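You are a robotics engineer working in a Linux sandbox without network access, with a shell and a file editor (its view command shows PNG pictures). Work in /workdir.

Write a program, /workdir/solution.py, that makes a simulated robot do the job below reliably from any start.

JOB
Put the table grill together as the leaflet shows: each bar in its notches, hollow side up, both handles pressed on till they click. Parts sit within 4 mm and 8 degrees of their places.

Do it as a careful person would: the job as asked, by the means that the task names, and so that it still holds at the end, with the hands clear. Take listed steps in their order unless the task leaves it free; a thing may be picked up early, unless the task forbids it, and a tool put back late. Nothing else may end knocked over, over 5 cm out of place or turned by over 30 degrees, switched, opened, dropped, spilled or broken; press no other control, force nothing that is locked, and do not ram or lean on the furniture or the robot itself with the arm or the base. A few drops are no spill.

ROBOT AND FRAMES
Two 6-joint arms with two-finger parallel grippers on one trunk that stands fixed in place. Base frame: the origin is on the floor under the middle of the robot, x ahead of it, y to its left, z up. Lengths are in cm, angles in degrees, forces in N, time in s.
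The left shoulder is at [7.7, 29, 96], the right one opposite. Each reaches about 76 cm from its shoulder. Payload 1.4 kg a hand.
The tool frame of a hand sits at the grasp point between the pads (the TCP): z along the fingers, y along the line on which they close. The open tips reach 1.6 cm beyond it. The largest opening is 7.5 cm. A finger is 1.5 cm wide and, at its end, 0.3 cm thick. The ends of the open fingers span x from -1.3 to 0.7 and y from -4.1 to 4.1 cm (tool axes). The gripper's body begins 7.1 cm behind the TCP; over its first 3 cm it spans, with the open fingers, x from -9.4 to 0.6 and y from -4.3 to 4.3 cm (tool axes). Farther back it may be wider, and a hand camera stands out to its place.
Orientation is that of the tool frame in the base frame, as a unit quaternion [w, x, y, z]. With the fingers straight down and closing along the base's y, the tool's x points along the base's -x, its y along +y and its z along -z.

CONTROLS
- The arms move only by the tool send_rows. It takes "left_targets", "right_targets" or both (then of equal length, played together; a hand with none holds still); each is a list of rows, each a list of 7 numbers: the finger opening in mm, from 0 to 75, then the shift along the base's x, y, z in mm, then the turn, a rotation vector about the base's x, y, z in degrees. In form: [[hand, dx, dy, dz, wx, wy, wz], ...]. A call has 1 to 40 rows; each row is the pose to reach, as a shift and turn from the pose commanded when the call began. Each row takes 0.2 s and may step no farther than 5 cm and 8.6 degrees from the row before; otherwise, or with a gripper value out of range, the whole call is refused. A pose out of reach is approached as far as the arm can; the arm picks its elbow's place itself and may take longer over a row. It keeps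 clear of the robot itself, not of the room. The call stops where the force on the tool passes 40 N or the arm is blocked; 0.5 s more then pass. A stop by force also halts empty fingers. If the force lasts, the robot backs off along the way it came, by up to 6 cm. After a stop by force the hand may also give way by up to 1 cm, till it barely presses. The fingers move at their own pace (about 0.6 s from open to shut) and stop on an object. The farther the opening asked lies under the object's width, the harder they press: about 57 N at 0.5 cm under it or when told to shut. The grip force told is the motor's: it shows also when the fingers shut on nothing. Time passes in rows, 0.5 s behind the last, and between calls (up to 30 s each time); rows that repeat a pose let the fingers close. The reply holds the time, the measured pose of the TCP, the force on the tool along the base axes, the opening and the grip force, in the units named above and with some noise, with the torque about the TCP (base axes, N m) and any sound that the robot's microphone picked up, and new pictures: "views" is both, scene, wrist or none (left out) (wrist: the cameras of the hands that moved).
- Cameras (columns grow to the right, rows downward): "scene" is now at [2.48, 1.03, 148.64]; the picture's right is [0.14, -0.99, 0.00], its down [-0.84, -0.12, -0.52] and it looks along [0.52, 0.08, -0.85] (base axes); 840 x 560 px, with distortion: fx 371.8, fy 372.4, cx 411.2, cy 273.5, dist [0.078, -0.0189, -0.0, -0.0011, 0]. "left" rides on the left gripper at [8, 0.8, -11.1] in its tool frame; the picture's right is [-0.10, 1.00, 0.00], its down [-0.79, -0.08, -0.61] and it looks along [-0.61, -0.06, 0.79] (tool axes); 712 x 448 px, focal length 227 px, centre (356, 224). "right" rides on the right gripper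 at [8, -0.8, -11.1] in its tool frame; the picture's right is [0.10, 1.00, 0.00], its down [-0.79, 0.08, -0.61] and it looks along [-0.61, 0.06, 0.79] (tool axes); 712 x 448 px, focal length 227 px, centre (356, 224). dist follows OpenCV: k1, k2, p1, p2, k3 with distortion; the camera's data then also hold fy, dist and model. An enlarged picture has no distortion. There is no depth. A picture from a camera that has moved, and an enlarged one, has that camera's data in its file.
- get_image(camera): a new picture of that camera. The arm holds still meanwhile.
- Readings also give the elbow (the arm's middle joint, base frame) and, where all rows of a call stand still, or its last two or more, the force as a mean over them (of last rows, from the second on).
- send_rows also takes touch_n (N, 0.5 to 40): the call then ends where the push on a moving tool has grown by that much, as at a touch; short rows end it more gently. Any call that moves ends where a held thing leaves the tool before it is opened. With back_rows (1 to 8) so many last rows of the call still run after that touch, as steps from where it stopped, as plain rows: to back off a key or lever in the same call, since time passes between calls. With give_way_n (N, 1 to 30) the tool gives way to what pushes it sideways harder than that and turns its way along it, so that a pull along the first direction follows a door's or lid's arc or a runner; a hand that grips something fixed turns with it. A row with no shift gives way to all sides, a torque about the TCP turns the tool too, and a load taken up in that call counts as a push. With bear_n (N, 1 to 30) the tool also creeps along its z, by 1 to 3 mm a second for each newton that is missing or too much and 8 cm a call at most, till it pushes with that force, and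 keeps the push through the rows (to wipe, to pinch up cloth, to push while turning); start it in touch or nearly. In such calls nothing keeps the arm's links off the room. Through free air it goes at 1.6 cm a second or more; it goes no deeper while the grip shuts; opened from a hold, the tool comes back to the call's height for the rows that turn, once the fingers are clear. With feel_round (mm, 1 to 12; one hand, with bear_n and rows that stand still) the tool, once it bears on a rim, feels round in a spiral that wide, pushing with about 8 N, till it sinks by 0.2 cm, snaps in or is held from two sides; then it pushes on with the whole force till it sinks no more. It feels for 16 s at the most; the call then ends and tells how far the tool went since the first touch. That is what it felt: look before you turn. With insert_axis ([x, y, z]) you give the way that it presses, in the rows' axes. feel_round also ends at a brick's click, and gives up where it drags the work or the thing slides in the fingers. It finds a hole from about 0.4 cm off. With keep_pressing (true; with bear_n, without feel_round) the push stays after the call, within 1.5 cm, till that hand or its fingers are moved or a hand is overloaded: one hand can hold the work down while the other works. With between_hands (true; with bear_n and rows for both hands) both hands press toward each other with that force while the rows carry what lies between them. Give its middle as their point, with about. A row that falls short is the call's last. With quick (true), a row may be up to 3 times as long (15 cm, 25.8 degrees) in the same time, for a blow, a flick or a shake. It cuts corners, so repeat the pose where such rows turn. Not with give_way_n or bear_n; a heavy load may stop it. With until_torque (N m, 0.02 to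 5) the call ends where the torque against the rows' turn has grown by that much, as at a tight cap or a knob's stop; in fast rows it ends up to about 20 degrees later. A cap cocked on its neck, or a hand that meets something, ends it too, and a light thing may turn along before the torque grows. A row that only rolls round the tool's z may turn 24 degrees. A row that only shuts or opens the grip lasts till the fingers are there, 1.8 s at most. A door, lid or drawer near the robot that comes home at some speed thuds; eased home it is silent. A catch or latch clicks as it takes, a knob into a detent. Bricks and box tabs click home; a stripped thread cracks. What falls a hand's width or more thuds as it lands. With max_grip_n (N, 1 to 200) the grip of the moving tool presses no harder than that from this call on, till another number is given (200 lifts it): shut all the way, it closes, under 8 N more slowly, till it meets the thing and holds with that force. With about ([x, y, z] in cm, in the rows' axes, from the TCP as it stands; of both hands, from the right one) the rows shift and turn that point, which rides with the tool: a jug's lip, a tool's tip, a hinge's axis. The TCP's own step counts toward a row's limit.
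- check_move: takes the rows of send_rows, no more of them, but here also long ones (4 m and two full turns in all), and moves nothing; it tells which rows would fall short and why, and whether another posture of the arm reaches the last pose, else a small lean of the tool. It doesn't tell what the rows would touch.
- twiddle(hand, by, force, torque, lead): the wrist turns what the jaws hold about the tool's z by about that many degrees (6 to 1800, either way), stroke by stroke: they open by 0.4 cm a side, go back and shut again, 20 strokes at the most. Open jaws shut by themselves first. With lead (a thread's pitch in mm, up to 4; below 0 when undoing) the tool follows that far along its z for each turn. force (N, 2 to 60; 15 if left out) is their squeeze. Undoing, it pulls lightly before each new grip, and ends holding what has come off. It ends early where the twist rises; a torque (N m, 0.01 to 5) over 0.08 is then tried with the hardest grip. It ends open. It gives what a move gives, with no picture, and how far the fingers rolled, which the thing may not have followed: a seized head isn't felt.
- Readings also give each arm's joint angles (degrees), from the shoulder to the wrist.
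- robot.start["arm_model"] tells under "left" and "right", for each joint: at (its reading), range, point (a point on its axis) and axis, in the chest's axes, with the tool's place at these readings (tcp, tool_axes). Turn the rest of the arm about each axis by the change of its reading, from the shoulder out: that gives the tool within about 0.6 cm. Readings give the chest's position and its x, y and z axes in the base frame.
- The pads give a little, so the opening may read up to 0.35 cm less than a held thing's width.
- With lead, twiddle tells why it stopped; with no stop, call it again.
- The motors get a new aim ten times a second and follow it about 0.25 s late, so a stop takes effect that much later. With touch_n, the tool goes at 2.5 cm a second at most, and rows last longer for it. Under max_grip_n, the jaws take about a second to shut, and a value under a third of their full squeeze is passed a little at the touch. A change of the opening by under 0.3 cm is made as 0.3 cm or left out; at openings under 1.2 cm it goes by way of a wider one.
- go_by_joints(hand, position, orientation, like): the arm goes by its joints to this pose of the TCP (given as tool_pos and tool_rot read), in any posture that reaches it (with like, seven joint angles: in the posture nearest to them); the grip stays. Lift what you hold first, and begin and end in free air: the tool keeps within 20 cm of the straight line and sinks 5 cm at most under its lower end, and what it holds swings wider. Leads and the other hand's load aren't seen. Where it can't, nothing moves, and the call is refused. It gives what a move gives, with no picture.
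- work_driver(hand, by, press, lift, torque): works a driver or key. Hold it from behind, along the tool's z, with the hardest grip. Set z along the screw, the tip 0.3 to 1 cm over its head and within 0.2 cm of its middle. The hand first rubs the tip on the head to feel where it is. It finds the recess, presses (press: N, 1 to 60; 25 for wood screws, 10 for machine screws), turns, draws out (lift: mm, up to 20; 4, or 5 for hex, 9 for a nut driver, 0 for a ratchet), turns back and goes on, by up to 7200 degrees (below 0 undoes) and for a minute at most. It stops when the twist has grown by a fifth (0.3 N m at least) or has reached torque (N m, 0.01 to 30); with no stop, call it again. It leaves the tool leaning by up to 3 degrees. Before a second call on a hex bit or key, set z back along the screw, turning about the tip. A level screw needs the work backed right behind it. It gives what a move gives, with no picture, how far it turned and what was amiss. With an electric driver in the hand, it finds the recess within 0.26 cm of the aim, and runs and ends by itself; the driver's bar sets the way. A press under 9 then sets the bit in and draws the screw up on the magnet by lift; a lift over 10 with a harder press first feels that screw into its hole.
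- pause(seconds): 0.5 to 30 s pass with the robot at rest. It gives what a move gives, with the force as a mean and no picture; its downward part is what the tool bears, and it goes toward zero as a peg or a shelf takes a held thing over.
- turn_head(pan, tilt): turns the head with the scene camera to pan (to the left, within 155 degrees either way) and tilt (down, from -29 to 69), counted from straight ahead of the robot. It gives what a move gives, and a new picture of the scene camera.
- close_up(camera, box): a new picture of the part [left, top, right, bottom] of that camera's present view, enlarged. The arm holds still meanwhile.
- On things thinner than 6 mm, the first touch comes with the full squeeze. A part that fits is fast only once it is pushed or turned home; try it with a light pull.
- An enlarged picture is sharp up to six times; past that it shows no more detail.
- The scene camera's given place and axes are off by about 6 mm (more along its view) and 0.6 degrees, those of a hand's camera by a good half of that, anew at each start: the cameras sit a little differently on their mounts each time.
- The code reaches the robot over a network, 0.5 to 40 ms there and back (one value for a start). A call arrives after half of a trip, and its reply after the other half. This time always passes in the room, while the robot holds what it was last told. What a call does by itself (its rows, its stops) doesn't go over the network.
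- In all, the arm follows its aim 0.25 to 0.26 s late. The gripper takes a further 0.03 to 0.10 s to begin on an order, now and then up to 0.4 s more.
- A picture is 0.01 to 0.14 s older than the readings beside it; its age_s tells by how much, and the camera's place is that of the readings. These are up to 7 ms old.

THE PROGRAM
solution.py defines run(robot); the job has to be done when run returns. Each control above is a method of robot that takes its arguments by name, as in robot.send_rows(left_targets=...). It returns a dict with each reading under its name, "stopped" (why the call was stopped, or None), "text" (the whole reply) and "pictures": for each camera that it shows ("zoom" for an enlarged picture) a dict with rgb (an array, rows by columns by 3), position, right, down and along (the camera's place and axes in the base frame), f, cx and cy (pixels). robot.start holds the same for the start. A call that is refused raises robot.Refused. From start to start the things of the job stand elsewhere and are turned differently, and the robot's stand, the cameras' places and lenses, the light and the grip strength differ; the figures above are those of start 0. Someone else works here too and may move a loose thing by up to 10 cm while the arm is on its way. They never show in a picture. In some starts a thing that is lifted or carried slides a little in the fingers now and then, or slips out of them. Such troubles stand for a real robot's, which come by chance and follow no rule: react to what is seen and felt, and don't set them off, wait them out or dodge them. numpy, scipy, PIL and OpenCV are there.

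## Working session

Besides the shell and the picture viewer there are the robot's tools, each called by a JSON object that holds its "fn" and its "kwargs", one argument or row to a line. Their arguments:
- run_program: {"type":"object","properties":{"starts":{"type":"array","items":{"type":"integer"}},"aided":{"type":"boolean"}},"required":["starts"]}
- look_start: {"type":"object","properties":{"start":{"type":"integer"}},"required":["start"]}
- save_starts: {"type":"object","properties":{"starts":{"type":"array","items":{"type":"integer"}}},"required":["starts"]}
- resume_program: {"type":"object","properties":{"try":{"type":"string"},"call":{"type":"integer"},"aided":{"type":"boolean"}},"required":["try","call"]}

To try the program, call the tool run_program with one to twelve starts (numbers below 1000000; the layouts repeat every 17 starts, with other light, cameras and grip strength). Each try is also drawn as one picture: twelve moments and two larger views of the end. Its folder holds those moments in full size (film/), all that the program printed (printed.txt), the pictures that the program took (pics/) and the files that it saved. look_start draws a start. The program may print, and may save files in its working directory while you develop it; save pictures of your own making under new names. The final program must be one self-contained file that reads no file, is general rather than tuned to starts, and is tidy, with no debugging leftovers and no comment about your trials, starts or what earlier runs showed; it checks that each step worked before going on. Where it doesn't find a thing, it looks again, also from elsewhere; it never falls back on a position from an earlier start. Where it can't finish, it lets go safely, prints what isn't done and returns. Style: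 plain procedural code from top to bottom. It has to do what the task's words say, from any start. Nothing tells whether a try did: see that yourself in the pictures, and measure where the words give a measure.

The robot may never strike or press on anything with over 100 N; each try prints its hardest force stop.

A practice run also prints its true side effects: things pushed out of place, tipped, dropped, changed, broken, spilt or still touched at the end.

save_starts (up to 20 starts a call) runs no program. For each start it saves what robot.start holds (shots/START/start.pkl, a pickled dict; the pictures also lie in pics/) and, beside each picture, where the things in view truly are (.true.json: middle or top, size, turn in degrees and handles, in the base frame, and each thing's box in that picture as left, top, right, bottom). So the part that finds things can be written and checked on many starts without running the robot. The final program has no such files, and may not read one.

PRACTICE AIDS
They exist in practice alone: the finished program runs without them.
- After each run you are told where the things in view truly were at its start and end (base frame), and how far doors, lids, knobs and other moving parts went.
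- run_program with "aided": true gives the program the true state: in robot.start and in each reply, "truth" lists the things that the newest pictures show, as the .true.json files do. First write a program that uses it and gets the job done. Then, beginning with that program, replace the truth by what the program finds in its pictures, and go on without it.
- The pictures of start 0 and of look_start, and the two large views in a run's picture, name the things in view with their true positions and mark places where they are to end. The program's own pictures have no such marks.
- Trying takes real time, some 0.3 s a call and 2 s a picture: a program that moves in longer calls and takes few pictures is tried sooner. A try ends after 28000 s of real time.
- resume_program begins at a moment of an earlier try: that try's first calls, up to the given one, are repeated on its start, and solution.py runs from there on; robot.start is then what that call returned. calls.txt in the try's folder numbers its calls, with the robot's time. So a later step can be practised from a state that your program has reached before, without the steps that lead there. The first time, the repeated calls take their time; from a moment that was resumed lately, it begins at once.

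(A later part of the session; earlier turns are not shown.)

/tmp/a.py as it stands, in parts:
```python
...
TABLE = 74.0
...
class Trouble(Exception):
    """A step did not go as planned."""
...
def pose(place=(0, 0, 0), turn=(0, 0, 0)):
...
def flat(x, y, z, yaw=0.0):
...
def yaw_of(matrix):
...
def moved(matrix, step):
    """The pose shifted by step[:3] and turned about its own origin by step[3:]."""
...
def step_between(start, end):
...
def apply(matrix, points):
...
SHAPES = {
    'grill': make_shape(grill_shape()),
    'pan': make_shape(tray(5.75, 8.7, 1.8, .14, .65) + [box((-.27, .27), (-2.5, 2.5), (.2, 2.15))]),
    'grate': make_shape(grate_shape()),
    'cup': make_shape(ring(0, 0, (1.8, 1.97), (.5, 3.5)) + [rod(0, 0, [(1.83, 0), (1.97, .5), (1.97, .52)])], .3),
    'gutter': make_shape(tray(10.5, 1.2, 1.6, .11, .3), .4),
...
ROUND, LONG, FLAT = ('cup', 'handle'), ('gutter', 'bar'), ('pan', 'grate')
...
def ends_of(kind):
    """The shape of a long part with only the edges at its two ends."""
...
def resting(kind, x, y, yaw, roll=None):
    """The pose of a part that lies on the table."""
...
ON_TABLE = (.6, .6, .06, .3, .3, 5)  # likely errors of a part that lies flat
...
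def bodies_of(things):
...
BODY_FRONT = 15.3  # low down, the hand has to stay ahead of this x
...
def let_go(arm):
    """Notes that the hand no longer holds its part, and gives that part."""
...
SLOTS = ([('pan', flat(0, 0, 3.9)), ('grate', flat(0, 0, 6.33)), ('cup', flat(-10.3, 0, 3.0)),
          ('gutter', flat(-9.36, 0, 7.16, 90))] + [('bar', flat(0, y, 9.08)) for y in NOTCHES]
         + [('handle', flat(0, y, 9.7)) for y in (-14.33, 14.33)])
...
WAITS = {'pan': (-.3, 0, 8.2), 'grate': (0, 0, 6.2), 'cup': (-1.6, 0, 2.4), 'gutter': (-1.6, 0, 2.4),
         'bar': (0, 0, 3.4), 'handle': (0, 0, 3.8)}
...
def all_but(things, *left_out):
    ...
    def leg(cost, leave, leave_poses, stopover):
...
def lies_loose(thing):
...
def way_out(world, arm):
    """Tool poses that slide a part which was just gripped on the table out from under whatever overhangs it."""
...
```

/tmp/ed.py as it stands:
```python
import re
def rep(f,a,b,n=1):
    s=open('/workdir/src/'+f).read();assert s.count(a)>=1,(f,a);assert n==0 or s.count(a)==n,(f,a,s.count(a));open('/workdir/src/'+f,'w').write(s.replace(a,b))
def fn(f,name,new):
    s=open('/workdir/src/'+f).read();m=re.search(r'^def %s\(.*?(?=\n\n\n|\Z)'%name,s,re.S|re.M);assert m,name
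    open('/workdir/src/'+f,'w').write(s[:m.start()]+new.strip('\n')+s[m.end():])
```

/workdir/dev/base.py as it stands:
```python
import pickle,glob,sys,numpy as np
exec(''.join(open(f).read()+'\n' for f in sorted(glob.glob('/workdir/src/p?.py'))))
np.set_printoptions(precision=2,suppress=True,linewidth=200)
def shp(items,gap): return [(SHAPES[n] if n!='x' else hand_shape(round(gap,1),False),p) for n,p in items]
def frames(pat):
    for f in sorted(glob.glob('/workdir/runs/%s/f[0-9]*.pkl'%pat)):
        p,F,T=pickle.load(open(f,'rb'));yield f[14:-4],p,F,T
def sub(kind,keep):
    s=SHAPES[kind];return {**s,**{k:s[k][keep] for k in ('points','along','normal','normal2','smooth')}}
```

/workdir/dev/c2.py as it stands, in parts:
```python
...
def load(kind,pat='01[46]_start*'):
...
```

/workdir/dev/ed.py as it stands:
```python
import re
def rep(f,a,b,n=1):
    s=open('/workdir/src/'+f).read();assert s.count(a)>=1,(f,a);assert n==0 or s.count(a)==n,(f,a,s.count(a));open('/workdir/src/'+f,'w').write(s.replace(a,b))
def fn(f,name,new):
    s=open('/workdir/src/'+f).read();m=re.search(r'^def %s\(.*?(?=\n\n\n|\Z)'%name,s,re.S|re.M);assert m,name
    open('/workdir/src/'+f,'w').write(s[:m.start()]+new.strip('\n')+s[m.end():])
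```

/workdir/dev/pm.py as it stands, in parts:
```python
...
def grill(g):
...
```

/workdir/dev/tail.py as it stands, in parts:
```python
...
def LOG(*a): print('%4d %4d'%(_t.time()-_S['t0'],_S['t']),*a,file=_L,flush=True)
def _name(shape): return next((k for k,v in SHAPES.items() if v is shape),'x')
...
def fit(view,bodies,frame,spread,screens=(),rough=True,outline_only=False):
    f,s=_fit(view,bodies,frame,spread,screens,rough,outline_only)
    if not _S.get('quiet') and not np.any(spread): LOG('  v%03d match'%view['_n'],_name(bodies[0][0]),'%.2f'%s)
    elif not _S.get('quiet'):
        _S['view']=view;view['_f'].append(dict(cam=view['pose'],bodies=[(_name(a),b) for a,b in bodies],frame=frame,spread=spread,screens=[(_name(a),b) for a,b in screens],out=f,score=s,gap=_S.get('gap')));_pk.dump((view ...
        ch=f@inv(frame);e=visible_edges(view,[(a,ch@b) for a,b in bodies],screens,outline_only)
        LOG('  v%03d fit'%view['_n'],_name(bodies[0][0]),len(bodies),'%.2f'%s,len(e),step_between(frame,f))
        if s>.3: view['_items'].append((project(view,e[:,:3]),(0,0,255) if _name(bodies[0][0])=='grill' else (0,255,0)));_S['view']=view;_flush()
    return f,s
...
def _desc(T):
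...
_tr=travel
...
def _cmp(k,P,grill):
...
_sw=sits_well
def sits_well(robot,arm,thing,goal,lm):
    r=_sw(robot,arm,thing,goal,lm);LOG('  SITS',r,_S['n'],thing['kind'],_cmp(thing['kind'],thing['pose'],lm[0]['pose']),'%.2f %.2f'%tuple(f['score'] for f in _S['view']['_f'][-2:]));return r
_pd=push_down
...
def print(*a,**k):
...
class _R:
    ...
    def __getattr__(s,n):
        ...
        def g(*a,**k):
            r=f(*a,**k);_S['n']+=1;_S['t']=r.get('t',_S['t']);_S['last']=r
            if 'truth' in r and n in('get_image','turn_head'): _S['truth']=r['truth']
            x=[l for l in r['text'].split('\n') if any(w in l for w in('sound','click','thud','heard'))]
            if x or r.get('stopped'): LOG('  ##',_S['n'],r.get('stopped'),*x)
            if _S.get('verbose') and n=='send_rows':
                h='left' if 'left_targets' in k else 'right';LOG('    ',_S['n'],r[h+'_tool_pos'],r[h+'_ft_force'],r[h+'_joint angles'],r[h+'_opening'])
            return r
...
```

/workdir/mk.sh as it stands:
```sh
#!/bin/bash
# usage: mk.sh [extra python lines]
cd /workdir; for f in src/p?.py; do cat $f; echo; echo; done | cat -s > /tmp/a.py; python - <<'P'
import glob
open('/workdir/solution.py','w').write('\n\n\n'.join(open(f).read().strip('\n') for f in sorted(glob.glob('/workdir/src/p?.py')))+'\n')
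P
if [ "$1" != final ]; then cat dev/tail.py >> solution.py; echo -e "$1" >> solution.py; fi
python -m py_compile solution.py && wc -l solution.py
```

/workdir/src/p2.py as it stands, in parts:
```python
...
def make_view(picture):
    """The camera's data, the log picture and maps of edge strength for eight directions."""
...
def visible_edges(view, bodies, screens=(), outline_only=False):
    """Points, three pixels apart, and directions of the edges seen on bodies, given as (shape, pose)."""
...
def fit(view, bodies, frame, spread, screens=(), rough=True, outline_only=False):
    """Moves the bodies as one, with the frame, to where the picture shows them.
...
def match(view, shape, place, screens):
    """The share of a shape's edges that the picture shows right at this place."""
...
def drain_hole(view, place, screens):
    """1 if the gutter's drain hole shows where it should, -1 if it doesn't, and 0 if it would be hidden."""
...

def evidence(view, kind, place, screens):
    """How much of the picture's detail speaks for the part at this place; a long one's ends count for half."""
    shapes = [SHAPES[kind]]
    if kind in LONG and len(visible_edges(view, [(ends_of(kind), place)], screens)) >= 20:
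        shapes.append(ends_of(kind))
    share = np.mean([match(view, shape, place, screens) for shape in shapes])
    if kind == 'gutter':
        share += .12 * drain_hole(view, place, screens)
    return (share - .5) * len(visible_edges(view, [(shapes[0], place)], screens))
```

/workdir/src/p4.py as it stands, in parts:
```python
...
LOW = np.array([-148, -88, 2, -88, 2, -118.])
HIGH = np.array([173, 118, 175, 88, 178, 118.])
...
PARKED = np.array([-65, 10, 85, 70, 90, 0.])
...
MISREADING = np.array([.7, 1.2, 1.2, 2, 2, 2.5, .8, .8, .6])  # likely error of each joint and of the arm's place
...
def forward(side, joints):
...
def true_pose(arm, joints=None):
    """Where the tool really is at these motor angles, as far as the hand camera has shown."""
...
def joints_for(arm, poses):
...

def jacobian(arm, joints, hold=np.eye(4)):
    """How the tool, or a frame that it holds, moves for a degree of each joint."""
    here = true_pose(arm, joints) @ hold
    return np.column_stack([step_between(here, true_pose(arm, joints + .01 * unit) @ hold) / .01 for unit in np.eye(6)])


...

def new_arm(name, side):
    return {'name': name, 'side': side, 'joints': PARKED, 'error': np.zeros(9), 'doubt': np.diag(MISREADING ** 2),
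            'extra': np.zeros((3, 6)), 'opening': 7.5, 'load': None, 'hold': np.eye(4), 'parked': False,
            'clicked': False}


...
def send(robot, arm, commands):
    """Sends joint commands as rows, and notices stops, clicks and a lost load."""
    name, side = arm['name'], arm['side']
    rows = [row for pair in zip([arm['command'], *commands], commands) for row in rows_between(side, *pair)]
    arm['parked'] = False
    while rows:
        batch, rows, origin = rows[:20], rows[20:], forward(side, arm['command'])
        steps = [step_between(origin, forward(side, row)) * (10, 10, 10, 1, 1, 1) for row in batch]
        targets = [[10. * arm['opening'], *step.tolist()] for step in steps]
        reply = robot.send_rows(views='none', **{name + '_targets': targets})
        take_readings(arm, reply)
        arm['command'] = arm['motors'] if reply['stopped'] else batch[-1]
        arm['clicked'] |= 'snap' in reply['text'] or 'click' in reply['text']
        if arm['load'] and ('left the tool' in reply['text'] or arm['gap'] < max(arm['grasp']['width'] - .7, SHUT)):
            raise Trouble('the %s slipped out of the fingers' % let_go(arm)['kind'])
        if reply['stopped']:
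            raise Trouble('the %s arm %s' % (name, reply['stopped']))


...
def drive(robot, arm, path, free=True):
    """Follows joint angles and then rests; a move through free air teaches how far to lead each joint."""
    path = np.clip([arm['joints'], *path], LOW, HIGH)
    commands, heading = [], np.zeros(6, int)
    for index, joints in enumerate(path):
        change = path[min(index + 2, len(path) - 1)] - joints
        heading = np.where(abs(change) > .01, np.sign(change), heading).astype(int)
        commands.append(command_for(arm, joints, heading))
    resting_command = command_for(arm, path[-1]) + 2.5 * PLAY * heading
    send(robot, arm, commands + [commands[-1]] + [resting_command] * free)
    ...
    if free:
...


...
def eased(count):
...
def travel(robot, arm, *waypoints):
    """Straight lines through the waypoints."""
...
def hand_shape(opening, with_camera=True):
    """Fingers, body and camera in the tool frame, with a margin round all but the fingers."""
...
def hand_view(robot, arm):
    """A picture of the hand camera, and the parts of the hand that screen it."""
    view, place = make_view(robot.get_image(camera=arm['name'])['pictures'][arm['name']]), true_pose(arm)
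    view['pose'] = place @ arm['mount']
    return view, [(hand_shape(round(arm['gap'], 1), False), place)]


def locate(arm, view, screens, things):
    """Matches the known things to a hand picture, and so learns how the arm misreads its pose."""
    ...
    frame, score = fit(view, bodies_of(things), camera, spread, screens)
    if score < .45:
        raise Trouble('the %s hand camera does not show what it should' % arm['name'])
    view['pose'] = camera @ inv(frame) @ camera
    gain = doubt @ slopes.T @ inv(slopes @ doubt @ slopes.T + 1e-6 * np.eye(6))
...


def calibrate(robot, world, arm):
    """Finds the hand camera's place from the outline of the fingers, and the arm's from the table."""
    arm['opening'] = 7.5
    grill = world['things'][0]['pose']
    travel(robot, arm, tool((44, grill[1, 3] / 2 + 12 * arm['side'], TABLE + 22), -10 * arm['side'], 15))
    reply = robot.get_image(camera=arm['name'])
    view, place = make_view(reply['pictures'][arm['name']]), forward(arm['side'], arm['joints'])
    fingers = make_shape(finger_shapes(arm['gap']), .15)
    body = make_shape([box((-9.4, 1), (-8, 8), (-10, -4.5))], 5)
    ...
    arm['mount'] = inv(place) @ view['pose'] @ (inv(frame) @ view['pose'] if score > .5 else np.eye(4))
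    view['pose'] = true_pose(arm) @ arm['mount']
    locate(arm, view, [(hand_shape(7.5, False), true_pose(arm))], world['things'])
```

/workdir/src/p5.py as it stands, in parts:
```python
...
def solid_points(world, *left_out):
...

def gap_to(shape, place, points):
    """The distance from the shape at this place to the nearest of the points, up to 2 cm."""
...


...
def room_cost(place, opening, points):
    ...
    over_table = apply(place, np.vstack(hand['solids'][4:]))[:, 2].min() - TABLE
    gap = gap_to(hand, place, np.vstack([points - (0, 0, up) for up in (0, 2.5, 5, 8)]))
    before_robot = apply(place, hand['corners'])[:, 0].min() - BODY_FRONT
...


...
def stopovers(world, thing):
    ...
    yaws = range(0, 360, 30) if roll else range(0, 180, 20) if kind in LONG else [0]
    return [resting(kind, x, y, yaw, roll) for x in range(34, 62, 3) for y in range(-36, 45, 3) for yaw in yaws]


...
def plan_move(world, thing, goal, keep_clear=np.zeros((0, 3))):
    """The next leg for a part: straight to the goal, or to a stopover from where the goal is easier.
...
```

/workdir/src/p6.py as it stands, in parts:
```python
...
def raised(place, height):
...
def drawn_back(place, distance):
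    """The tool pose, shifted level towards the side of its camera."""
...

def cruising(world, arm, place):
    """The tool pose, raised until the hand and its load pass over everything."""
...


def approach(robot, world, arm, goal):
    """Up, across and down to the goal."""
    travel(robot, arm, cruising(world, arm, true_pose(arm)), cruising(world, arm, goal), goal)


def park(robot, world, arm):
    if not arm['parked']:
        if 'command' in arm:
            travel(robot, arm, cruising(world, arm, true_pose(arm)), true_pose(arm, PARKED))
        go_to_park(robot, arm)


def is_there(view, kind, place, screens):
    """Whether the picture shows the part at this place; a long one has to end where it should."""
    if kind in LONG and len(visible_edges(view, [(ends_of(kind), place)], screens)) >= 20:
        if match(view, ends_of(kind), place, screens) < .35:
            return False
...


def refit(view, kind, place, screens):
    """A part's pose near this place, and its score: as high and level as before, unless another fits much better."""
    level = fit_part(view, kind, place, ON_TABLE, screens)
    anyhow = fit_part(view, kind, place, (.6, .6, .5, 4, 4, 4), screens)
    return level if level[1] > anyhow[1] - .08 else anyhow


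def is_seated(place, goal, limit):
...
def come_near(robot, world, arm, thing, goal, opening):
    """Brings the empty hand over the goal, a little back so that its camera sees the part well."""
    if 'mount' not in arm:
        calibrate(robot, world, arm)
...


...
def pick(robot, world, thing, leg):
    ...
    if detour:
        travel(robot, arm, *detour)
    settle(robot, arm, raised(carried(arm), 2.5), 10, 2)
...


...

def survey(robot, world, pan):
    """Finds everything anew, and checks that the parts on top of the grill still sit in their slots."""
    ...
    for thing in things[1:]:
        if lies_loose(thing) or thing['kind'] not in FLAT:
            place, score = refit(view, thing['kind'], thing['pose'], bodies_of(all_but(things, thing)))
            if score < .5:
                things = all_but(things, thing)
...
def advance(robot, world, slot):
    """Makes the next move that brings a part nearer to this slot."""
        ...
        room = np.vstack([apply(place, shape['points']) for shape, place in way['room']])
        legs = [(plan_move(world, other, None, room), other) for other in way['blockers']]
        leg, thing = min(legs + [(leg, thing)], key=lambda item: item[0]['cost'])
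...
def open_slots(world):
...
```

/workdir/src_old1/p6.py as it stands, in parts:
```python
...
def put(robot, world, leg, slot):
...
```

```bash
cd /workdir; python - <<'E'
exec(open('/workdir/dev/ed.py').read())
# --- arms
fn('p4.py','tool','''
def tool(place, yaw, tilt):
    """Fingers down and closing across the yaw, then tilted forward about their closing line."""
    return flat(*place, yaw) @ pose(turn=(0, 180 - tilt, 0))
''')
rep('p4.py',"""    name, side = arm['name'], arm['side']
    rows = [row""","""    name, side, commands = arm['name'], arm['side'], np.clip(commands, LOW + .7, HIGH - .7)
    rows = [row""")
rep('p4.py',"    path = np.clip([arm['joints'], *path], LOW, HIGH)\n","    path = within_limits([arm['joints'], *path])\n")
rep('p4.py','''def jacobian(arm,''','''def within_limits(joints):
    return np.clip(joints, LOW + 2.5, HIGH - 2.5)


def jacobian(arm,''')
fn('p4.py','travel','''
def line(arm, start, end):
    """Joint angles along a straight line between two tool poses."""
    step = step_between(start, end)
    count = int(max(norm(step[:3]) / 2.8, norm(step[3:]) / 4)) + 2
    return within_limits(joints_for(arm, [moved(start, share * step) for share in (0, *eased(count))])[0])


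def sweep(start, end):
    """Joint angles that change evenly from start to end."""
    count = int(abs((end - start) / (3, 3.5, 4, 4, 4, 4)).max()) + 2
    return start + eased(count)[:, None] * (end - start)
''')
s=open('/workdir/src/p4.py').read();i=s.index('\n\ndef calibrate(');cal=s[i:].strip('\n');open('/workdir/src/p4.py','w').write(s[:i].rstrip('\n')+'\n')
rep('p4.py',"""    if score < .45:
        raise Trouble('the %s hand""","""    if score < .45:
        arm['lost'] = True
        raise Trouble('the %s hand""")
fn('p4.py','new_arm','''
def new_arm(name, side):
    return {'name': name, 'side': side, 'joints': PARKED, 'error': np.zeros(9), 'extra': np.zeros((3, 6)),
            'opening': 7.5, 'load': None, 'hold': np.eye(4), 'parked': False, 'lost': True, 'clicked': False}
''')
cal=cal.replace("""    arm['opening'] = 7.5
""","""    arm.update(opening=7.5, error=np.zeros(9), doubt=np.diag(MISREADING ** 2), lost=False)
""").replace("travel(robot, arm, tool(","approach(robot, world, arm, tool(")
cal=cal.replace("""    reply = robot.get_image(camera=arm['name'])
    view, place = make_view(reply['pictures'][arm['name']]), forward(arm['side'], arm['joints'])
""","""    view, place = make_view(robot.get_image(camera=arm['name'])['pictures'][arm['name']]), true_pose(arm)
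""").replace("""    view['pose'] = true_pose(arm) @ arm['mount']
    locate(arm, view, [(hand_shape(7.5, False), true_pose(arm))], world['things'])""","""    view['pose'] = place @ arm['mount']
    locate(arm, view, [(hand_shape(7.5, False), place)], world['things'])""")
fn('p6.py','cruising','''
def route(arm, goal, level, points):
    """Joint angles that lead up to this level, across and down to the goal, and the least room on the way across."""
    bodies = [(hand_shape(7.5), np.eye(4))] + ([(SHAPES[arm['load']['kind']], arm['hold'])] if arm['load'] else [])
    corners = np.vstack([apply(place, shape['corners']) for shape, place in bodies])
    up, down = (line(arm, end, raised(end, max(level - apply(end, corners)[:, 2].min(), 0)))
                for end in (true_pose(arm), goal))
    across = sweep(up[-1], down[-1])
    poses = [true_pose(arm, joints) for joints in across]
    gaps = [gap_to(shape, step @ place, points) for step in poses for shape, place in bodies]
    gaps += [apply(step, corners)[:, 2].min() - TABLE - 1.5 for step in poses]
    return min(gaps), [*up[1:], *across, *down[-2::-1]]
''')
fn('p6.py','approach','''
def approach(robot, world, arm, goal):
    """Moves the tool to the goal: over everything if it is empty, and with a load as low as is safe."""
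    points = columns(solid_points(world, arm['load']) + (0, 0, .8))
    top, routes = points[:, 2].max() + 2.5, []
    for level in np.arange(TABLE + 4.5 if arm['load'] else top, top + 7, 1.5):
        routes.append(route(arm, goal, level, points))
        if routes[-1][0] >= 2:
            break
    drive(robot, arm, max(routes, key=first)[1])
''')
rep('p6.py',"travel(robot, arm, cruising(world, arm, true_pose(arm)), true_pose(arm, PARKED))","approach(robot, world, arm, true_pose(arm, PARKED))")
rep('p6.py',"def is_there(",cal+"\n\n\ndef is_there(")
rep('p6.py',"    if 'mount' not in arm:","    if arm['lost']:")
rep('p6.py',"        travel(robot, arm, *detour)","        drive(robot, arm, np.vstack([line(arm, *pair) for pair in zip([true_pose(arm), *detour], detour)]))")
rep('p5.py','def gap_to(','''def columns(points):
    """The points, and more of them underneath."""
    return np.vstack([points - (0, 0, down) for down in (0, 2.5, 5, 8)])


def gap_to(''')
rep('p5.py',"gap = gap_to(hand, place, np.vstack([points - (0, 0, up) for up in (0, 2.5, 5, 8)]))","gap = gap_to(hand, place, columns(points))")
# --- refit
fn('p2.py','evidence','''
def likeness(view, kind, place, screens):
    """How well the picture shows the part at this place; a long one's ends count for half."""
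    shapes = [SHAPES[kind]]
    if kind in LONG and len(visible_edges(view, [(ends_of(kind), place)], screens)) >= 20:
        shapes.append(ends_of(kind))
    share = np.mean([match(view, shape, place, screens) for shape in shapes])
    return share + .12 * drain_hole(view, place, screens) if kind == 'gutter' else share


def evidence(view, kind, place, screens):
    """How much of the picture's detail speaks for the part at this place."""
    return (likeness(view, kind, place, screens) - .5) * len(visible_edges(view, [(SHAPES[kind], place)], screens))
''')
fn('p6.py','refit','''
def refit(view, kind, place, screens):
    """A part's pose near this place, and its score: as high and level as before, unless another fits much better."""
    tries = [(ON_TABLE, False, 0), (ON_TABLE, True, .01), ((.6, .6, .5, 4, 4, 4), True, .09)]
    fits = [(fit(view, [(SHAPES[kind], place)], place, spread, screens, rough), cost) for spread, rough, cost in tries]
    return max(fits, key=lambda item: likeness(view, kind, item[0][0], screens) - item[1])[0]
''')
# --- stopovers
rep('p6.py',"""        legs = [(plan_move(world, other, None, room), other) for other in way['blockers']]""","""        legs = [(plan_move(world, other, None, room[room[:, 2] < TABLE + 6]), other) for other in way['blockers']]""")
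rep('p5.py',"for x in range(34, 62, 3) for y in range(-36, 45, 3)","for x in range(34, 71, 3) for y in range(-45, 52, 3)")
E
grep -n "travel\|cruising" src/*.py dev/tail.py; sed -n '/^def calibrate/,/^def is_there/p' src/p6.py; cat dev/c2.py
```

```text
dev/tail.py:45:_tr=travel
dev/tail.py:46:def travel(robot,arm,*w,**k):
dev/tail.py:47:    _tr(robot,arm,*w,**k);LOG('   travel',_desc(w[-1]),step_between(true_pose(arm),w[-1]),'q',arm['joints'].round())
def calibrate(robot, world, arm):
    """Finds the hand camera's place from the outline of the fingers, and the arm's from the table."""
    arm.update(opening=7.5, error=np.zeros(9), doubt=np.diag(MISREADING ** 2), lost=False)
    grill = world['things'][0]['pose']
    approach(robot, world, arm, tool((44, grill[1, 3] / 2 + 12 * arm['side'], TABLE + 22), -10 * arm['side'], 15))
    view, place = make_view(robot.get_image(camera=arm['name'])['pictures'][arm['name']]), true_pose(arm)
    fingers = make_shape(finger_shapes(arm['gap']), .15)
    body = make_shape([box((-9.4, 1), (-8, 8), (-10, -4.5))], 5)
    frame, score = fit(view, [(fingers, place)], view['pose'], (.3, .3, .3, .2, .2, .2), [(body, place)],
                       outline_only=True)
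    arm['mount'] = inv(place) @ view['pose'] @ (inv(frame) @ view['pose'] if score > .5 else np.eye(4))
    view['pose'] = place @ arm['mount']
    locate(arm, view, [(hand_shape(7.5, False), place)], world['things'])


def is_there(view, kind, place, screens):
exec(open('/workdir/dev/base.py').read())
CZ={'pan':1.075,'grate':1.15,'cup':1.75,'gutter':.8,'bar':1.06,'handle':0}
def load(kind,pat='01[46]_start*'):
    D=[]
    for n,p,F,T in frames(pat):
        if p['rgb'].shape[1]>800 or F[0]['bodies'][0][0]!='grill' or len(F)<2 or not T or F[1]['bodies'][0][0]!=kind: continue
        g=[t for t in T if t['name']=='table grill']
        if not g: continue
        cam=F[0]['cam']@inv(F[0]['out'])@F[0]['cam'];f=F[1];ch=cam@inv(f['cam'])
        P=ch@f['out']@inv(f['frame'])@f['bodies'][0][1];sc=[(s,ch@q) for s,q in shp(f['screens'],f['gap'])]
        v=make_view(p);v['pose']=cam;g=g[0];G=flat(*g['centre'][:2],TABLE,g['yaw']+90)@flat(2.45,0,0)
        grill=F[0]['bodies'][0][1]
        tr=[apply(grill@inv(G),np.array(t['centre'])) for t in T if t['name'].split()[-1]==kind]
        if not tr: continue
        tr=min(tr,key=lambda c:norm(c-P[:3,3]))
        near=abs(P[:2,3]-grill[:2,3]).max()<16 and P[2,3]>TABLE+2.9
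        D.append(dict(n=n,v=v,P=P,sc=sc,tr=tr,cls='table' if P[2,3]<TABLE+1.7 else 'lift' if not near else 'seat' if len(F)==3 else 'held',T=T))
    return D
def trial(D,kind,S,label,show=False):
    res={}
    for d in D:
        P,s=fit(d['v'],[(S,d['P'])],d['P'],(.3,.3,.3,3,3,3),d['sc'],False)
        e=apply(P,np.array([0,0,CZ[kind]]))-d['tr']
        if show: print(d['n'],d['cls'],e,'%.2f'%s,'tilt %.0f'%np.degrees(np.arccos(P[2,2])))
        res.setdefault(d['cls'],[]).append(np.r_[e,s])
    print(label,*['%s %s %.3f'%(k,np.median(res[k],0)[:3],np.mean(res[k],0)[3]) for k in sorted(res)])
if __name__=='__main__':
    D=load('cup');print(len(D))
    def cup(ro=1.97,rb=None,ri=1.8,h=3.5,fl=.2):
        rb=rb or ro;S=ring(0,0,(ri,ro),(0,h))+[rod(0,0,[(ro,0),(ro,fl)])]
        for s in S: s[:,:2]*=(1-(1-rb/ro)*(1-s[:,2:]/h))
        return make_shape(S,.3)
    trial(D,'cup',cup(),'base',True)
    for kw in (dict(ro=1.93),dict(ro=2.0),dict(ri=1.75),dict(ri=1.85),dict(rb=1.9),dict(rb=1.85),dict(h=3.4),dict(h=3.6),dict(fl=.1),dict(fl=.35)): trial(D,'cup',cup(**kw),kw)
```

```bash
cd /workdir; python - <<'E'
s=open('dev/tail.py').read()
s=s.replace("""_tr=travel
def travel(robot,arm,*w,**k):
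    _tr(robot,arm,*w,**k);LOG('   travel',_desc(w[-1]),step_between(true_pose(arm),w[-1]),'q',arm['joints'].round())""","""_tr=approach
def approach(robot,world,arm,goal):
    _S['rt']=[];_tr(robot,world,arm,goal);LOG('   travel',_desc(goal),step_between(true_pose(arm),goal),'q',arm['joints'].round(),*_S['rt'][-2:])
_rt=route
def route(arm,goal,level,points):
    r=_rt(arm,goal,level,points);_S['rt'].append('L%.1f:%.1f'%(level,r[0]));return r""")
s=s.replace("('sound','click','thud','heard')","('sound','click','thud','heard','out of reach')")
s=s.replace("""    r=_sw(robot,arm,thing,goal,lm);LOG('  SITS',r,_S['n'],thing['kind'],_cmp(thing['kind'],thing['pose'],lm[0]['pose']),'%.2f %.2f'%tuple(f['score'] for f in _S['view']['_f'][-2:]));return r""","""    r=_sw(robot,arm,thing,goal,lm);LOG('  SITS',r,_S['n'],thing['kind'],_cmp(thing['kind'],thing['pose'],lm[0]['pose']),'%.2f %.2f %.2f'%tuple(f['score'] for f in _S['view']['_f'][-3:]));return r""")
s=s.replace("    if not _S.get('quiet') and not np.any(spread): LOG('  v%03d match'%view['_n'],_name(bodies[0][0]),'%.2f'%s)","    if not np.any(spread): pass")
open('dev/tail.py','w').write(s)
E
cd dev; cat > r1.py <<'E'
exec(open('/workdir/dev/base.py').read())
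from multiprocessing import Pool
def one(f):
    p,F,T=pickle.load(open(f,'rb'));out=[]
    for a,b in zip(F,F[1:]):
        if tuple(a['spread'])==ON_TABLE and tuple(b['spread'])==(.6,.6,.5,4,4,4):
            k=a['bodies'][0][0];old=a if a['score']>b['score']-.08 else b
            v=make_view(p);v['pose']=a['cam'];P,s=refit(v,k,a['frame'],shp(a['screens'],a['gap'] or 7.5))
            d=step_between(old['out'],P);out.append((f[14:-4],k,p['rgb'].shape[1]>800,step_between(a['frame'],old['out']),step_between(a['frame'],P),norm(d[:3]),norm(d[3:5]),old['score'],s))
    return out
if __name__=='__main__':
    fs=sorted(glob.glob('/workdir/runs/020_start1[246]/f[0-9]*.pkl'))
    R=sum(Pool(2).map(one,fs),[]);print(len(R))
    for r in R:
        if r[5]>.15 or r[6]>2: print(r[0],r[1],'head' if r[2] else 'hand','old',r[3].round(1),'new',r[4].round(1),'%.2f %.2f'%r[7:])
E
time python r1.py
```

```text
292
020_start14/f224 gutter head old [-0.  -0.  -0.   0.1  0.  -0.3] new [ 0.2  0.  -0.4  1.5  4.8  0.8] 0.84 0.85
020_start14/f262 gutter head old [-0.  -0.  -0.   0.1  0.  -0.3] new [ 0.1  0.  -0.2  1.8  4.6  1. ] 0.84 0.84
020_start14/f291 gutter head old [-0.  -0.  -0.   0.1  0.  -0.3] new [ 0.2  0.  -0.4  1.7  4.3  0.9] 0.84 0.85
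020_start14/f318 gutter head old [-0.  -0.   0.   0.1  0.  -0.2] new [ 0.1  0.  -0.2  1.7  3.9  0.8] 0.84 0.85
020_start16/f254 bar head old [ 0.6 -1.8 -0.  -0.3  0.1  0.2] new [ 0.   0.  -0.   0.4  0.   0.1] 0.76 0.78
020_start16/f269 bar head old [-0.   2.  -0.  -0.  -0.   0.5] new [-0.1 -1.7 -0.2  2.5 -0.5  0.1] 0.74 0.83
020_start16/f272 bar hand old [-0.6 -0.6 -0.6 -8.8 -0.9 -0.6] new [-0.2 -1.4  1.4 -7.   4.9 -0.9] 0.65 0.54
020_start16/f281 bar hand old [ 1.2 -0.4 -0.9 -3.6  0.3 -0.7] new [ 0.1 -0.3 -0.1 -0.2 -0.  -0.5] 0.69 0.50
020_start16/f283 bar hand old [ 0.6 -0.2 -0.1  0.1 -0.3  0.1] new [-1.5 -0.   0.3 -0.2  0.9  0.1] 0.46 0.45
020_start16/f289 bar head old [-0.5  0.4 -0.   0.  -0.1  1. ] new [-0.1  0.4 -0.   0.   0.   1. ] 0.66 0.67
020_start16/f292 bar hand old [-0.1  0.3 -0.   0.5 -0.  -0.8] new [ 0.1  0.3 -0.   0.5 -0.2 -0.7] 0.62 0.61
020_start16/f294 bar hand old [ 0.3 -0.1 -0.1 -0.  -0.3 -0. ] new [ 0.7 -0.1 -0.1 -0.  -0.3 -0.5] 0.65 0.70
020_start16/f312 bar hand old [-1.6 -0.   0.   0.1 -0.1 -0. ] new [-1.4 -0.   0.   0.2  0.1 -0. ] 0.75 0.73
020_start16/f344 bar head old [ 0.6 -1.8 -0.  -0.3  0.   0. ] new [ 0.   0.  -0.   0.3 -0.   0. ] 0.75 0.77
020_start16/f349 bar hand old [ 0.2 -0.  -0.1 -0.   0.  -0.2] new [-0.  -0.  -0.   0.2 -0.1 -0. ] 0.55 0.57
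020_start16/f360 bar hand old [ 0.3  0.  -0.   0.2 -0.1  0.1] new [-0.1  0.  -0.   0.1 -0.   0.2] 0.59 0.58
020_start16/f369 bar hand old [ 0.2  0.2 -0.   5.7  1.3 -0.2] new [-0.1  0.  -0.1  0.2  0.1  0. ] 0.72 0.63
020_start16/f371 bar hand old [ 0.7  0.  -0.   0.1 -0.1  0.1] new [-0.4  0.  -0.   0.1 -0.3  0.1] 0.69 0.62
real	1m38.509s
user	3m9.266s
sys	0m4.830s
```

```bash
cd /workdir; python - <<'E'
exec(open('/workdir/dev/ed.py').read())
rep('p2.py',"""    share = np.mean([match(view, shape, place, screens) for shape in shapes])
    return share + .12 * drain_hole(view, place, screens) if kind == 'gutter' else share
""","""    return np.mean([match(view, shape, place, screens) for shape in shapes])
""")
rep('p2.py',"""    return (likeness(view, kind, place, screens) - .5) * len(visible_edges(view, [(SHAPES[kind], place)], screens))""",
"""    share = likeness(view, kind, place, screens) + (.12 * drain_hole(view, place, screens) if kind == 'gutter' else 0)
    return (share - .5) * len(visible_edges(view, [(SHAPES[kind], place)], screens))""")
E
cd dev; cat > r2.py <<'E'
exec(open('/workdir/dev/base.py').read())
from multiprocessing import Pool
def one(f):
    p,F,T=pickle.load(open(f,'rb'));out=[]
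    if p['rgb'].shape[1]<900 or not T: return out
    G=[a for a in F if a['bodies'][0][0]=='grill'];S=[a for a in F if a['bodies'][0][0]!='grill']
    if not S: return out
    b=max(G,key=lambda a:a['score']);seen=b['out'];grill=resting('grill',*seen[:2,3],yaw_of(seen));v=make_view(p);v['pose']=S[0]['cam']
    g=[t for t in T if t['name']=='table grill'][0];GT=flat(*g['centre'][:2],TABLE,g['yaw']+90)@flat(2.45,0,0)
    full=[]
    for i,(k,P) in enumerate(SLOTS):
        c=apply(GT@P,SHAPES[k]['middle']);full.append(any(t['name'].endswith(k) and norm(t['centre']-c)<.6 for t in T))
    if not full[1]: return out
    for i,(k,P) in enumerate(SLOTS):
        if i<2: continue
        sc=[(SHAPES['grill'],grill)]+[(SHAPES[kk],grill@PP) for j,(kk,PP) in enumerate(SLOTS) if full[j] and j!=i]
        Q,s=fit(v,[(SHAPES[k],grill@P)],grill@P,(.2,.2,.06,.3,.3,1),sc,False)
        out.append((k,full[i],s,likeness(v,k,Q,sc),norm((Q-grill@P)[:3,3]),f[14:-4],i))
    return out
if __name__=='__main__':
    fs=sorted(glob.glob('/workdir/runs/020_start*/f[0-9]*.pkl'))
    R=sum(Pool(2).map(one,fs),[]);pickle.dump(R,open('/tmp/r2.pkl','wb'))
    for k in ('cup','gutter','bar','handle'):
        for fl in (True,False):
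            a=np.array([r[2:5] for r in R if r[0]==k and r[1]==fl]);print(k,fl,len(a),*[np.percentile(a[:,c],[0,5,50,95,100]) for c in range(3)])
E
time python r2.py
```

```text
cup True 82 [0.78 0.79 0.81 0.83 0.84] [0.78 0.79 0.81 0.83 0.83] [0.08 0.13 0.21 0.25 0.27]Traceback (most recent call last):
  File "/workdir/dev/r2.py", line 25, in <module>
    a=np.array([r[2:5] for r in R if r[0]==k and r[1]==fl]);print(k,fl,len(a),*[np.percentile(a[:,c],[0,5,50,95,100]) for c in range(3)])
                                                                                              ~^^^^^
IndexError: too many indices for array: array is 1-dimensional, but 2 were indexed

real	0m34.407s
user	1m7.576s
sys	0m0.460s
```

```bash
cd /workdir/dev; python - <<'E'
import pickle,numpy as np
np.set_printoptions(precision=2,suppress=True,linewidth=200)
R=pickle.load(open('/tmp/r2.pkl','rb'))
for k in ('cup','gutter','bar','handle'):
    for fl in (True,False):
        a=np.array([r[2:5] for r in R if r[0]==k and r[1]==fl])
        if len(a): print(k,fl,len(a),*[np.percentile(a[:,c],[0,5,50,95,100]) for c in range(3)])
print([(r[5],r[6],round(r[3],2)) for r in R if r[0]=='bar' and (r[1] and r[3]<.7 or not r[1] and r[3]>.62)][:40])
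E
```

```text
cup True 82 [0.78 0.79 0.81 0.83 0.84] [0.78 0.79 0.81 0.83 0.83] [0.08 0.13 0.21 0.25 0.27]
gutter True 75 [0.8  0.81 0.82 0.84 0.84] [0.77 0.78 0.81 0.83 0.84] [0.05 0.06 0.14 0.25 0.29]
gutter False 7 [0.26 0.27 0.32 0.36 0.37] [0.34 0.36 0.42 0.45 0.45] [0.13 0.14 0.21 0.48 0.51]
bar True 270 [0.61 0.71 0.79 0.82 0.83] [0.63 0.72 0.76 0.8  0.81] [0.02 0.04 0.2  0.28 0.41]
bar False 222 [0.32 0.36 0.47 0.57 0.69] [0.17 0.22 0.45 0.59 0.62] [0.05 0.13 0.29 0.47 0.53]
handle True 22 [0.72 0.73 0.8  0.83 0.84] [0.72 0.73 0.8  0.83 0.84] [0.01 0.02 0.03 0.07 0.07]
handle False 142 [0.16 0.18 0.25 0.32 0.35] [0.09 0.15 0.23 0.3  0.34] [0.18 0.33 0.45 0.52 0.57]
[('020_start12/f292', 8, np.float64(0.62)), ('020_start16/f269', 6, np.float64(0.67)), ('020_start16/f278', 6, np.float64(0.63)), ('020_start16/f289', 6, np.float64(0.63)), ('020_start3/f511', 4, np.float64(0.67)), ('020_start3/f520', 4, np.float64(0.69)), ('020_start3/f529', 4, np.float64(0.7)), ('020_start3/f538', 4, np.float64(0.67)), ('020_start3/f547', 4, np.float64(0.7)), ('020_start3/f556', 4, np.float64(0.69)), ('020_start3/f565', 4, np.float64(0.67))]
```

```bash
cd /workdir; python - <<'E'
exec(open('/workdir/dev/ed.py').read())
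rep('p6.py','''def survey(robot''','''def still_sits(view, thing, screens):
    """Whether the picture clearly shows a part right where it was put."""
    kind, place = thing['kind'], thing['pose']
    found = fit(view, [(SHAPES[kind], place)], place, (.2, .2, .06, .3, .3, 1), screens, rough=False)[0]
    return likeness(view, kind, found, screens) > .64


def survey(robot''')
rep('p6.py','''        if lies_loose(thing) or thing['kind'] not in FLAT:
            place, score = refit(view, thing['kind'], thing['pose'], bodies_of(all_but(things, thing)))
''','''        screens = bodies_of(all_but(things, thing))
        if lies_loose(thing) or not (thing['kind'] in FLAT or still_sits(view, thing, screens)):
            place, score = refit(view, thing['kind'], thing['pose'], screens)
''')
E
cd dev; cat > sim.py <<'E'
# planner-only simulation: parts are teleported, the travel paths are checked
exec(open('/workdir/dev/base.py').read())
import time,copy
from multiprocessing import Pool
LOGS=[]
def drive(robot,arm,path,free=True):
    P=np.array(path);arm['path']=P;arm['joints']=P[-1]
_rt=route;RT=[]
def route(arm,goal,level,points):
    r=_rt(arm,goal,level,points);RT.append((r[0],level));return r
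def go(world,arm,goal,tag):
    RT.clear();approach(None,world,arm,goal);g,l=max(RT,key=first);miss=step_between(true_pose(arm),goal)
    pts=solid_points(world,arm['load']);B=[(hand_shape(arm['opening']),np.eye(4))]+([(SHAPES[arm['load']['kind']],arm['hold'])] if arm['load'] else [])
    allgap=min(gap_to(s,true_pose(arm,q)@p,pts) for q in arm['path'][3:] for s,p in B)
    body=min(np.r_[99,(lambda c:c[abs(c[:,1])<20,0])(apply(true_pose(arm,q),hand_shape(7.5)['corners']))].min() for q in arm['path'])
    if g<2 or norm(miss[:3])>.5 or allgap<.3 or body<BODY_FRONT: LOGS.append('!%s gap %.1f miss %.1f all %.1f body %.1f'%(tag,g,norm(miss[:3]),allgap,body))
    return l
def inspect(robot,world,thing): return True
def move(robot,world,thing,leg,slot):
    arm,k=leg['arm'],thing['kind'];goal=leg['leave']@inv(leg['grasp']['pose']);arm['opening']=leg['grasp']['opening']
    go(world,arm,drawn_back(raised(leg['take'],5),2),k+'-near');arm.update(load=thing,hold=inv(leg['grasp']['pose']),grasp=leg['grasp'],joints=joints_for(arm,leg['take'])[0],opening=round(leg['grasp']['width'],1))
    d=way_out(world,arm);arm['joints']=within_limits(joints_for(arm,raised(d[-1] if d else leg['take'],2.5))[0])
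    l=go(world,arm,(raised(goal,2.5) if leg['stopover'] else moved(goal,world['things'][0]['pose'][:3,:3]@WAITS[k]))@inv(arm['hold']),k+'-carry')
    let_go(arm);thing['pose']=goal;arm['joints']=within_limits(joints_for(arm,raised(leg['leave'],3 if leg['stopover'] else WAITS[k][2]+1))[0])
    if not leg['stopover']: thing['slot']=slot
    LOGS.append('%s%s%s%.0f/%d'%(k[:3],arm['name'][0].upper(),'>' if leg['stopover'] else '',leg['cost'],l-TABLE));go(world,arm,true_pose(arm,PARKED),k+'-park')
def pull_nearer(robot,world,thing,way):
    thing['pose']=moved(thing['pose'],(way['path'][-1]-way['path'][0])[:3,3]*(1,1,0));LOGS.append('PULL%.0f'%way['cost'])
def simulate(W):
    LOGS.clear();W['arms']=[new_arm('left',1),new_arm('right',-1)];tries=np.zeros(12);t=time.time()
    try:
        while open_slots(W):
            s=open_slots(W)[0];tries[s]+=1
            if tries[s]>9: raise Trouble('loop')
            advance(None,W,s)
    except Trouble as e: LOGS.append('FAIL '+str(e))
    return ' '.join(LOGS)+' %.0fs'%(time.time()-t)
def one(f): return f[14:-9]+' '+simulate(pickle.load(open(f,'rb')))
if __name__=='__main__':
    for r in Pool(2).imap(one,sorted(glob.glob('/workdir/runs/%s/w005.pkl'%sys.argv[1]))): print(r,flush=True)
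E
python sim.py '020*'
```

```text
020_start10 panL>4/15 panR1/13 barR>1/12 PULL3 graR>4/15 graR1/16 cupR1/9 gutR1/13 barR7/15 barR1/15 barR1/15 barL3/15 barL1/15 barL6/15 hanR1/16 hanL3/13 58s
020_start11 panL1/13 graR>3/15 graL1/13 cupL1/9 gutL1/13 barR6/13 barR1/15 barL1/15 barL1/15 barL2/15 barL6/15 hanL>3/12 hanR0/19 hanL3/12 59s
020_start12 panL0/13 graR>3/15 graL1/13 cupR1/13 gutL1/13 barR6/13 barR1/15 barR1/15 barL1/15 barL1/15 barL6/15 hanR1/18 hanL2/12 72s
020_start13 panL>5/13 panR3/13 barR>0/7 PULL7 graR2/15 cupR1/15 gutR1/13 barR5/13 barR1/15 barR1/15 barL1/15 barL1/15 barL6/15 hanR>3/4 hanR0/12 hanL0/15 72s
020_start14 panL1/13 barR>0/6 PULL4 graR>3/13 graL1/16 cupL1/9 gutL1/13 barR>8/16 barL6/15 barL1/15 barL1/16 barL1/15 barL1/15 barL6/15 hanR4/16 hanL1/15 83s
020_start15 panL0/13 graR>3/13 graL1/15 cupL1/9 gutL1/13 barR6/13 barR1/15 barL1/15 barL1/15 barL1/15 barL6/15 hanR0/18 hanL1/13 65s
020_start16 panL0/15 graR>3/13 graL0/15 cupL1/9 gutL0/13 barR6/13 barL1/15 barL1/15 barL1/15 barL1/15 barL6/15 hanR1/13 hanL0/10 64s
020_start3 panL>4/15 panR1/13 graR1/13 cupR1/10 gutR1/13 barR5/13 barR1/15 barR1/15 barR2/15 barL1/15 barL6/15 hanR>3/6 hanR0/10 hanL1/16 67s
020_start8 panL0/15 graR>3/15 graL0/13 cupR1/13 gutL0/13 barR6/13 barR1/15 barL1/15 barL1/15 barL1/15 barL6/15 hanL>3/9 hanR0/15 hanL0/10 36s
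```

```bash
cd /workdir; python - <<'E'
exec(open('/workdir/dev/ed.py').read())
rep('p6.py','''def route(arm, goal, level, points):
    """Joint angles that lead up to this level, across and down to the goal, and the least room on the way across."""''',
'''def route(arm, goal, levels, points):
    """A way up to one level, across to another and down to the goal: the least room across, and the joint angles."""''')
rep('p6.py',"for end in (true_pose(arm), goal))","for end, level in zip((true_pose(arm), goal), levels))")
rep('p6.py','''    for level in np.arange(TABLE + 4.5 if arm['load'] else top, top + 7, 1.5):
        routes.append(route(arm, goal, level, points))
''','''    heights = np.arange(TABLE + 4.5 if arm['load'] else top, top + 7, 2)
    for levels in sorted(itertools.combinations_with_replacement(heights, 2), key=lambda pair: 2 * pair[0] + pair[1]):
        routes.append(route(arm, goal, levels, points))
''')
s=open('dev/tail.py').read().replace("'L%.1f:%.1f'%(level,r[0])","'L%.0f-%.0f:%.1f'%(level[0]-TABLE,level[1]-TABLE,r[0])");open('dev/tail.py','w').write(s)
s=open('dev/sim.py').read().replace("%.0f/%d'","%.0f/%d-%d'").replace("l-TABLE))","l[0]-TABLE,l[1]-TABLE))");open('dev/sim.py','w').write(s)
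E
cd dev; python sim.py '020_start1[0235]'
```

```text
020_start10 panL>4/10-20 panR1/14-14 barR>1/4-12 PULL3 graR>4/10-20 graR1/14-18 cupR1/6-8 gutR1/4-14 barR7/12-14 barR1/4-18 barR1/10-16 barL3/8-18 barL1/6-20 barL6/4-16 hanR1/12-20 hanL3/10-18 220s
020_start12 panL0/12-16 graR>3/10-20 graL1/14-14 cupR1/10-14 gutL1/4-14 barR6/6-16 barR1/4-18 barR1/10-16 barL1/8-20 barL1/6-20 barL6/4-16 hanR1/16-18 hanL2/4-14 221s
020_start13 panL>5/10-20 panR3/14-14 barR>0/4-10 PULL7 graR2/10-20 cupR1/6-18 gutR1/6-14 barR5/4-16 barR1/6-20 barR1/10-16 barL1/10-14 barL1/4-20 barL6/4-16 hanR>3/4-4 hanR0/6-12 hanL0/8-20 187s
020_start15 panL0/10-20 graR>3/8-20 graL1/14-14 cupL1/8-8 gutL1/4-14 barR6/4-16 barR1/6-18 barL1/8-20 barL1/10-14 barL1/6-18 barL6/4-16 hanR0/16-18 hanL1/8-18 185s
```

```bash
cd /workdir; python - <<'E'
exec(open('/workdir/dev/ed.py').read())
rep('p6.py','''def route(arm, goal, levels, points):
    """A way up to one level, across to another and down to the goal: the least room across, and the joint angles."""''',
'''def route(arm, goal, level, points):
    """A way up to this level, across and down to the goal: the least room on the way across, and the joint angles."""''')
rep('p6.py',"for end, level in zip((true_pose(arm), goal), levels))","for end in (true_pose(arm), goal))")
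rep('p6.py','''    heights = np.arange(TABLE + 4.5 if arm['load'] else top, top + 7, 2)
    for levels in sorted(itertools.combinations_with_replacement(heights, 2), key=lambda pair: 2 * pair[0] + pair[1]):
        routes.append(route(arm, goal, levels, points))
''','''    for level in np.arange(TABLE + 4.5 if arm['load'] else top, top + 7, 1.5):
        routes.append(route(arm, goal, level, points))
''')
s=open('dev/tail.py').read().replace("'L%.0f-%.0f:%.1f'%(level[0]-TABLE,level[1]-TABLE,r[0])","'L%.1f:%.1f'%(level-TABLE,r[0])");open('dev/tail.py','w').write(s)
s=open('dev/sim.py').read().replace("%.0f/%d-%d'","%.0f/%d'").replace("l[0]-TABLE,l[1]-TABLE))","l-TABLE))");open('dev/sim.py','w').write(s)
E
cd dev; python sim.py '020_start15'; cd ..; ./mk.sh
```

```text
020_start15 panL0/13 graR>3/13 graL1/15 cupL1/9 gutL1/13 barR6/13 barR1/15 barL1/15 barL1/15 barL1/15 barL6/15 hanR0/18 hanL1/13 16s
1607 solution.py
```

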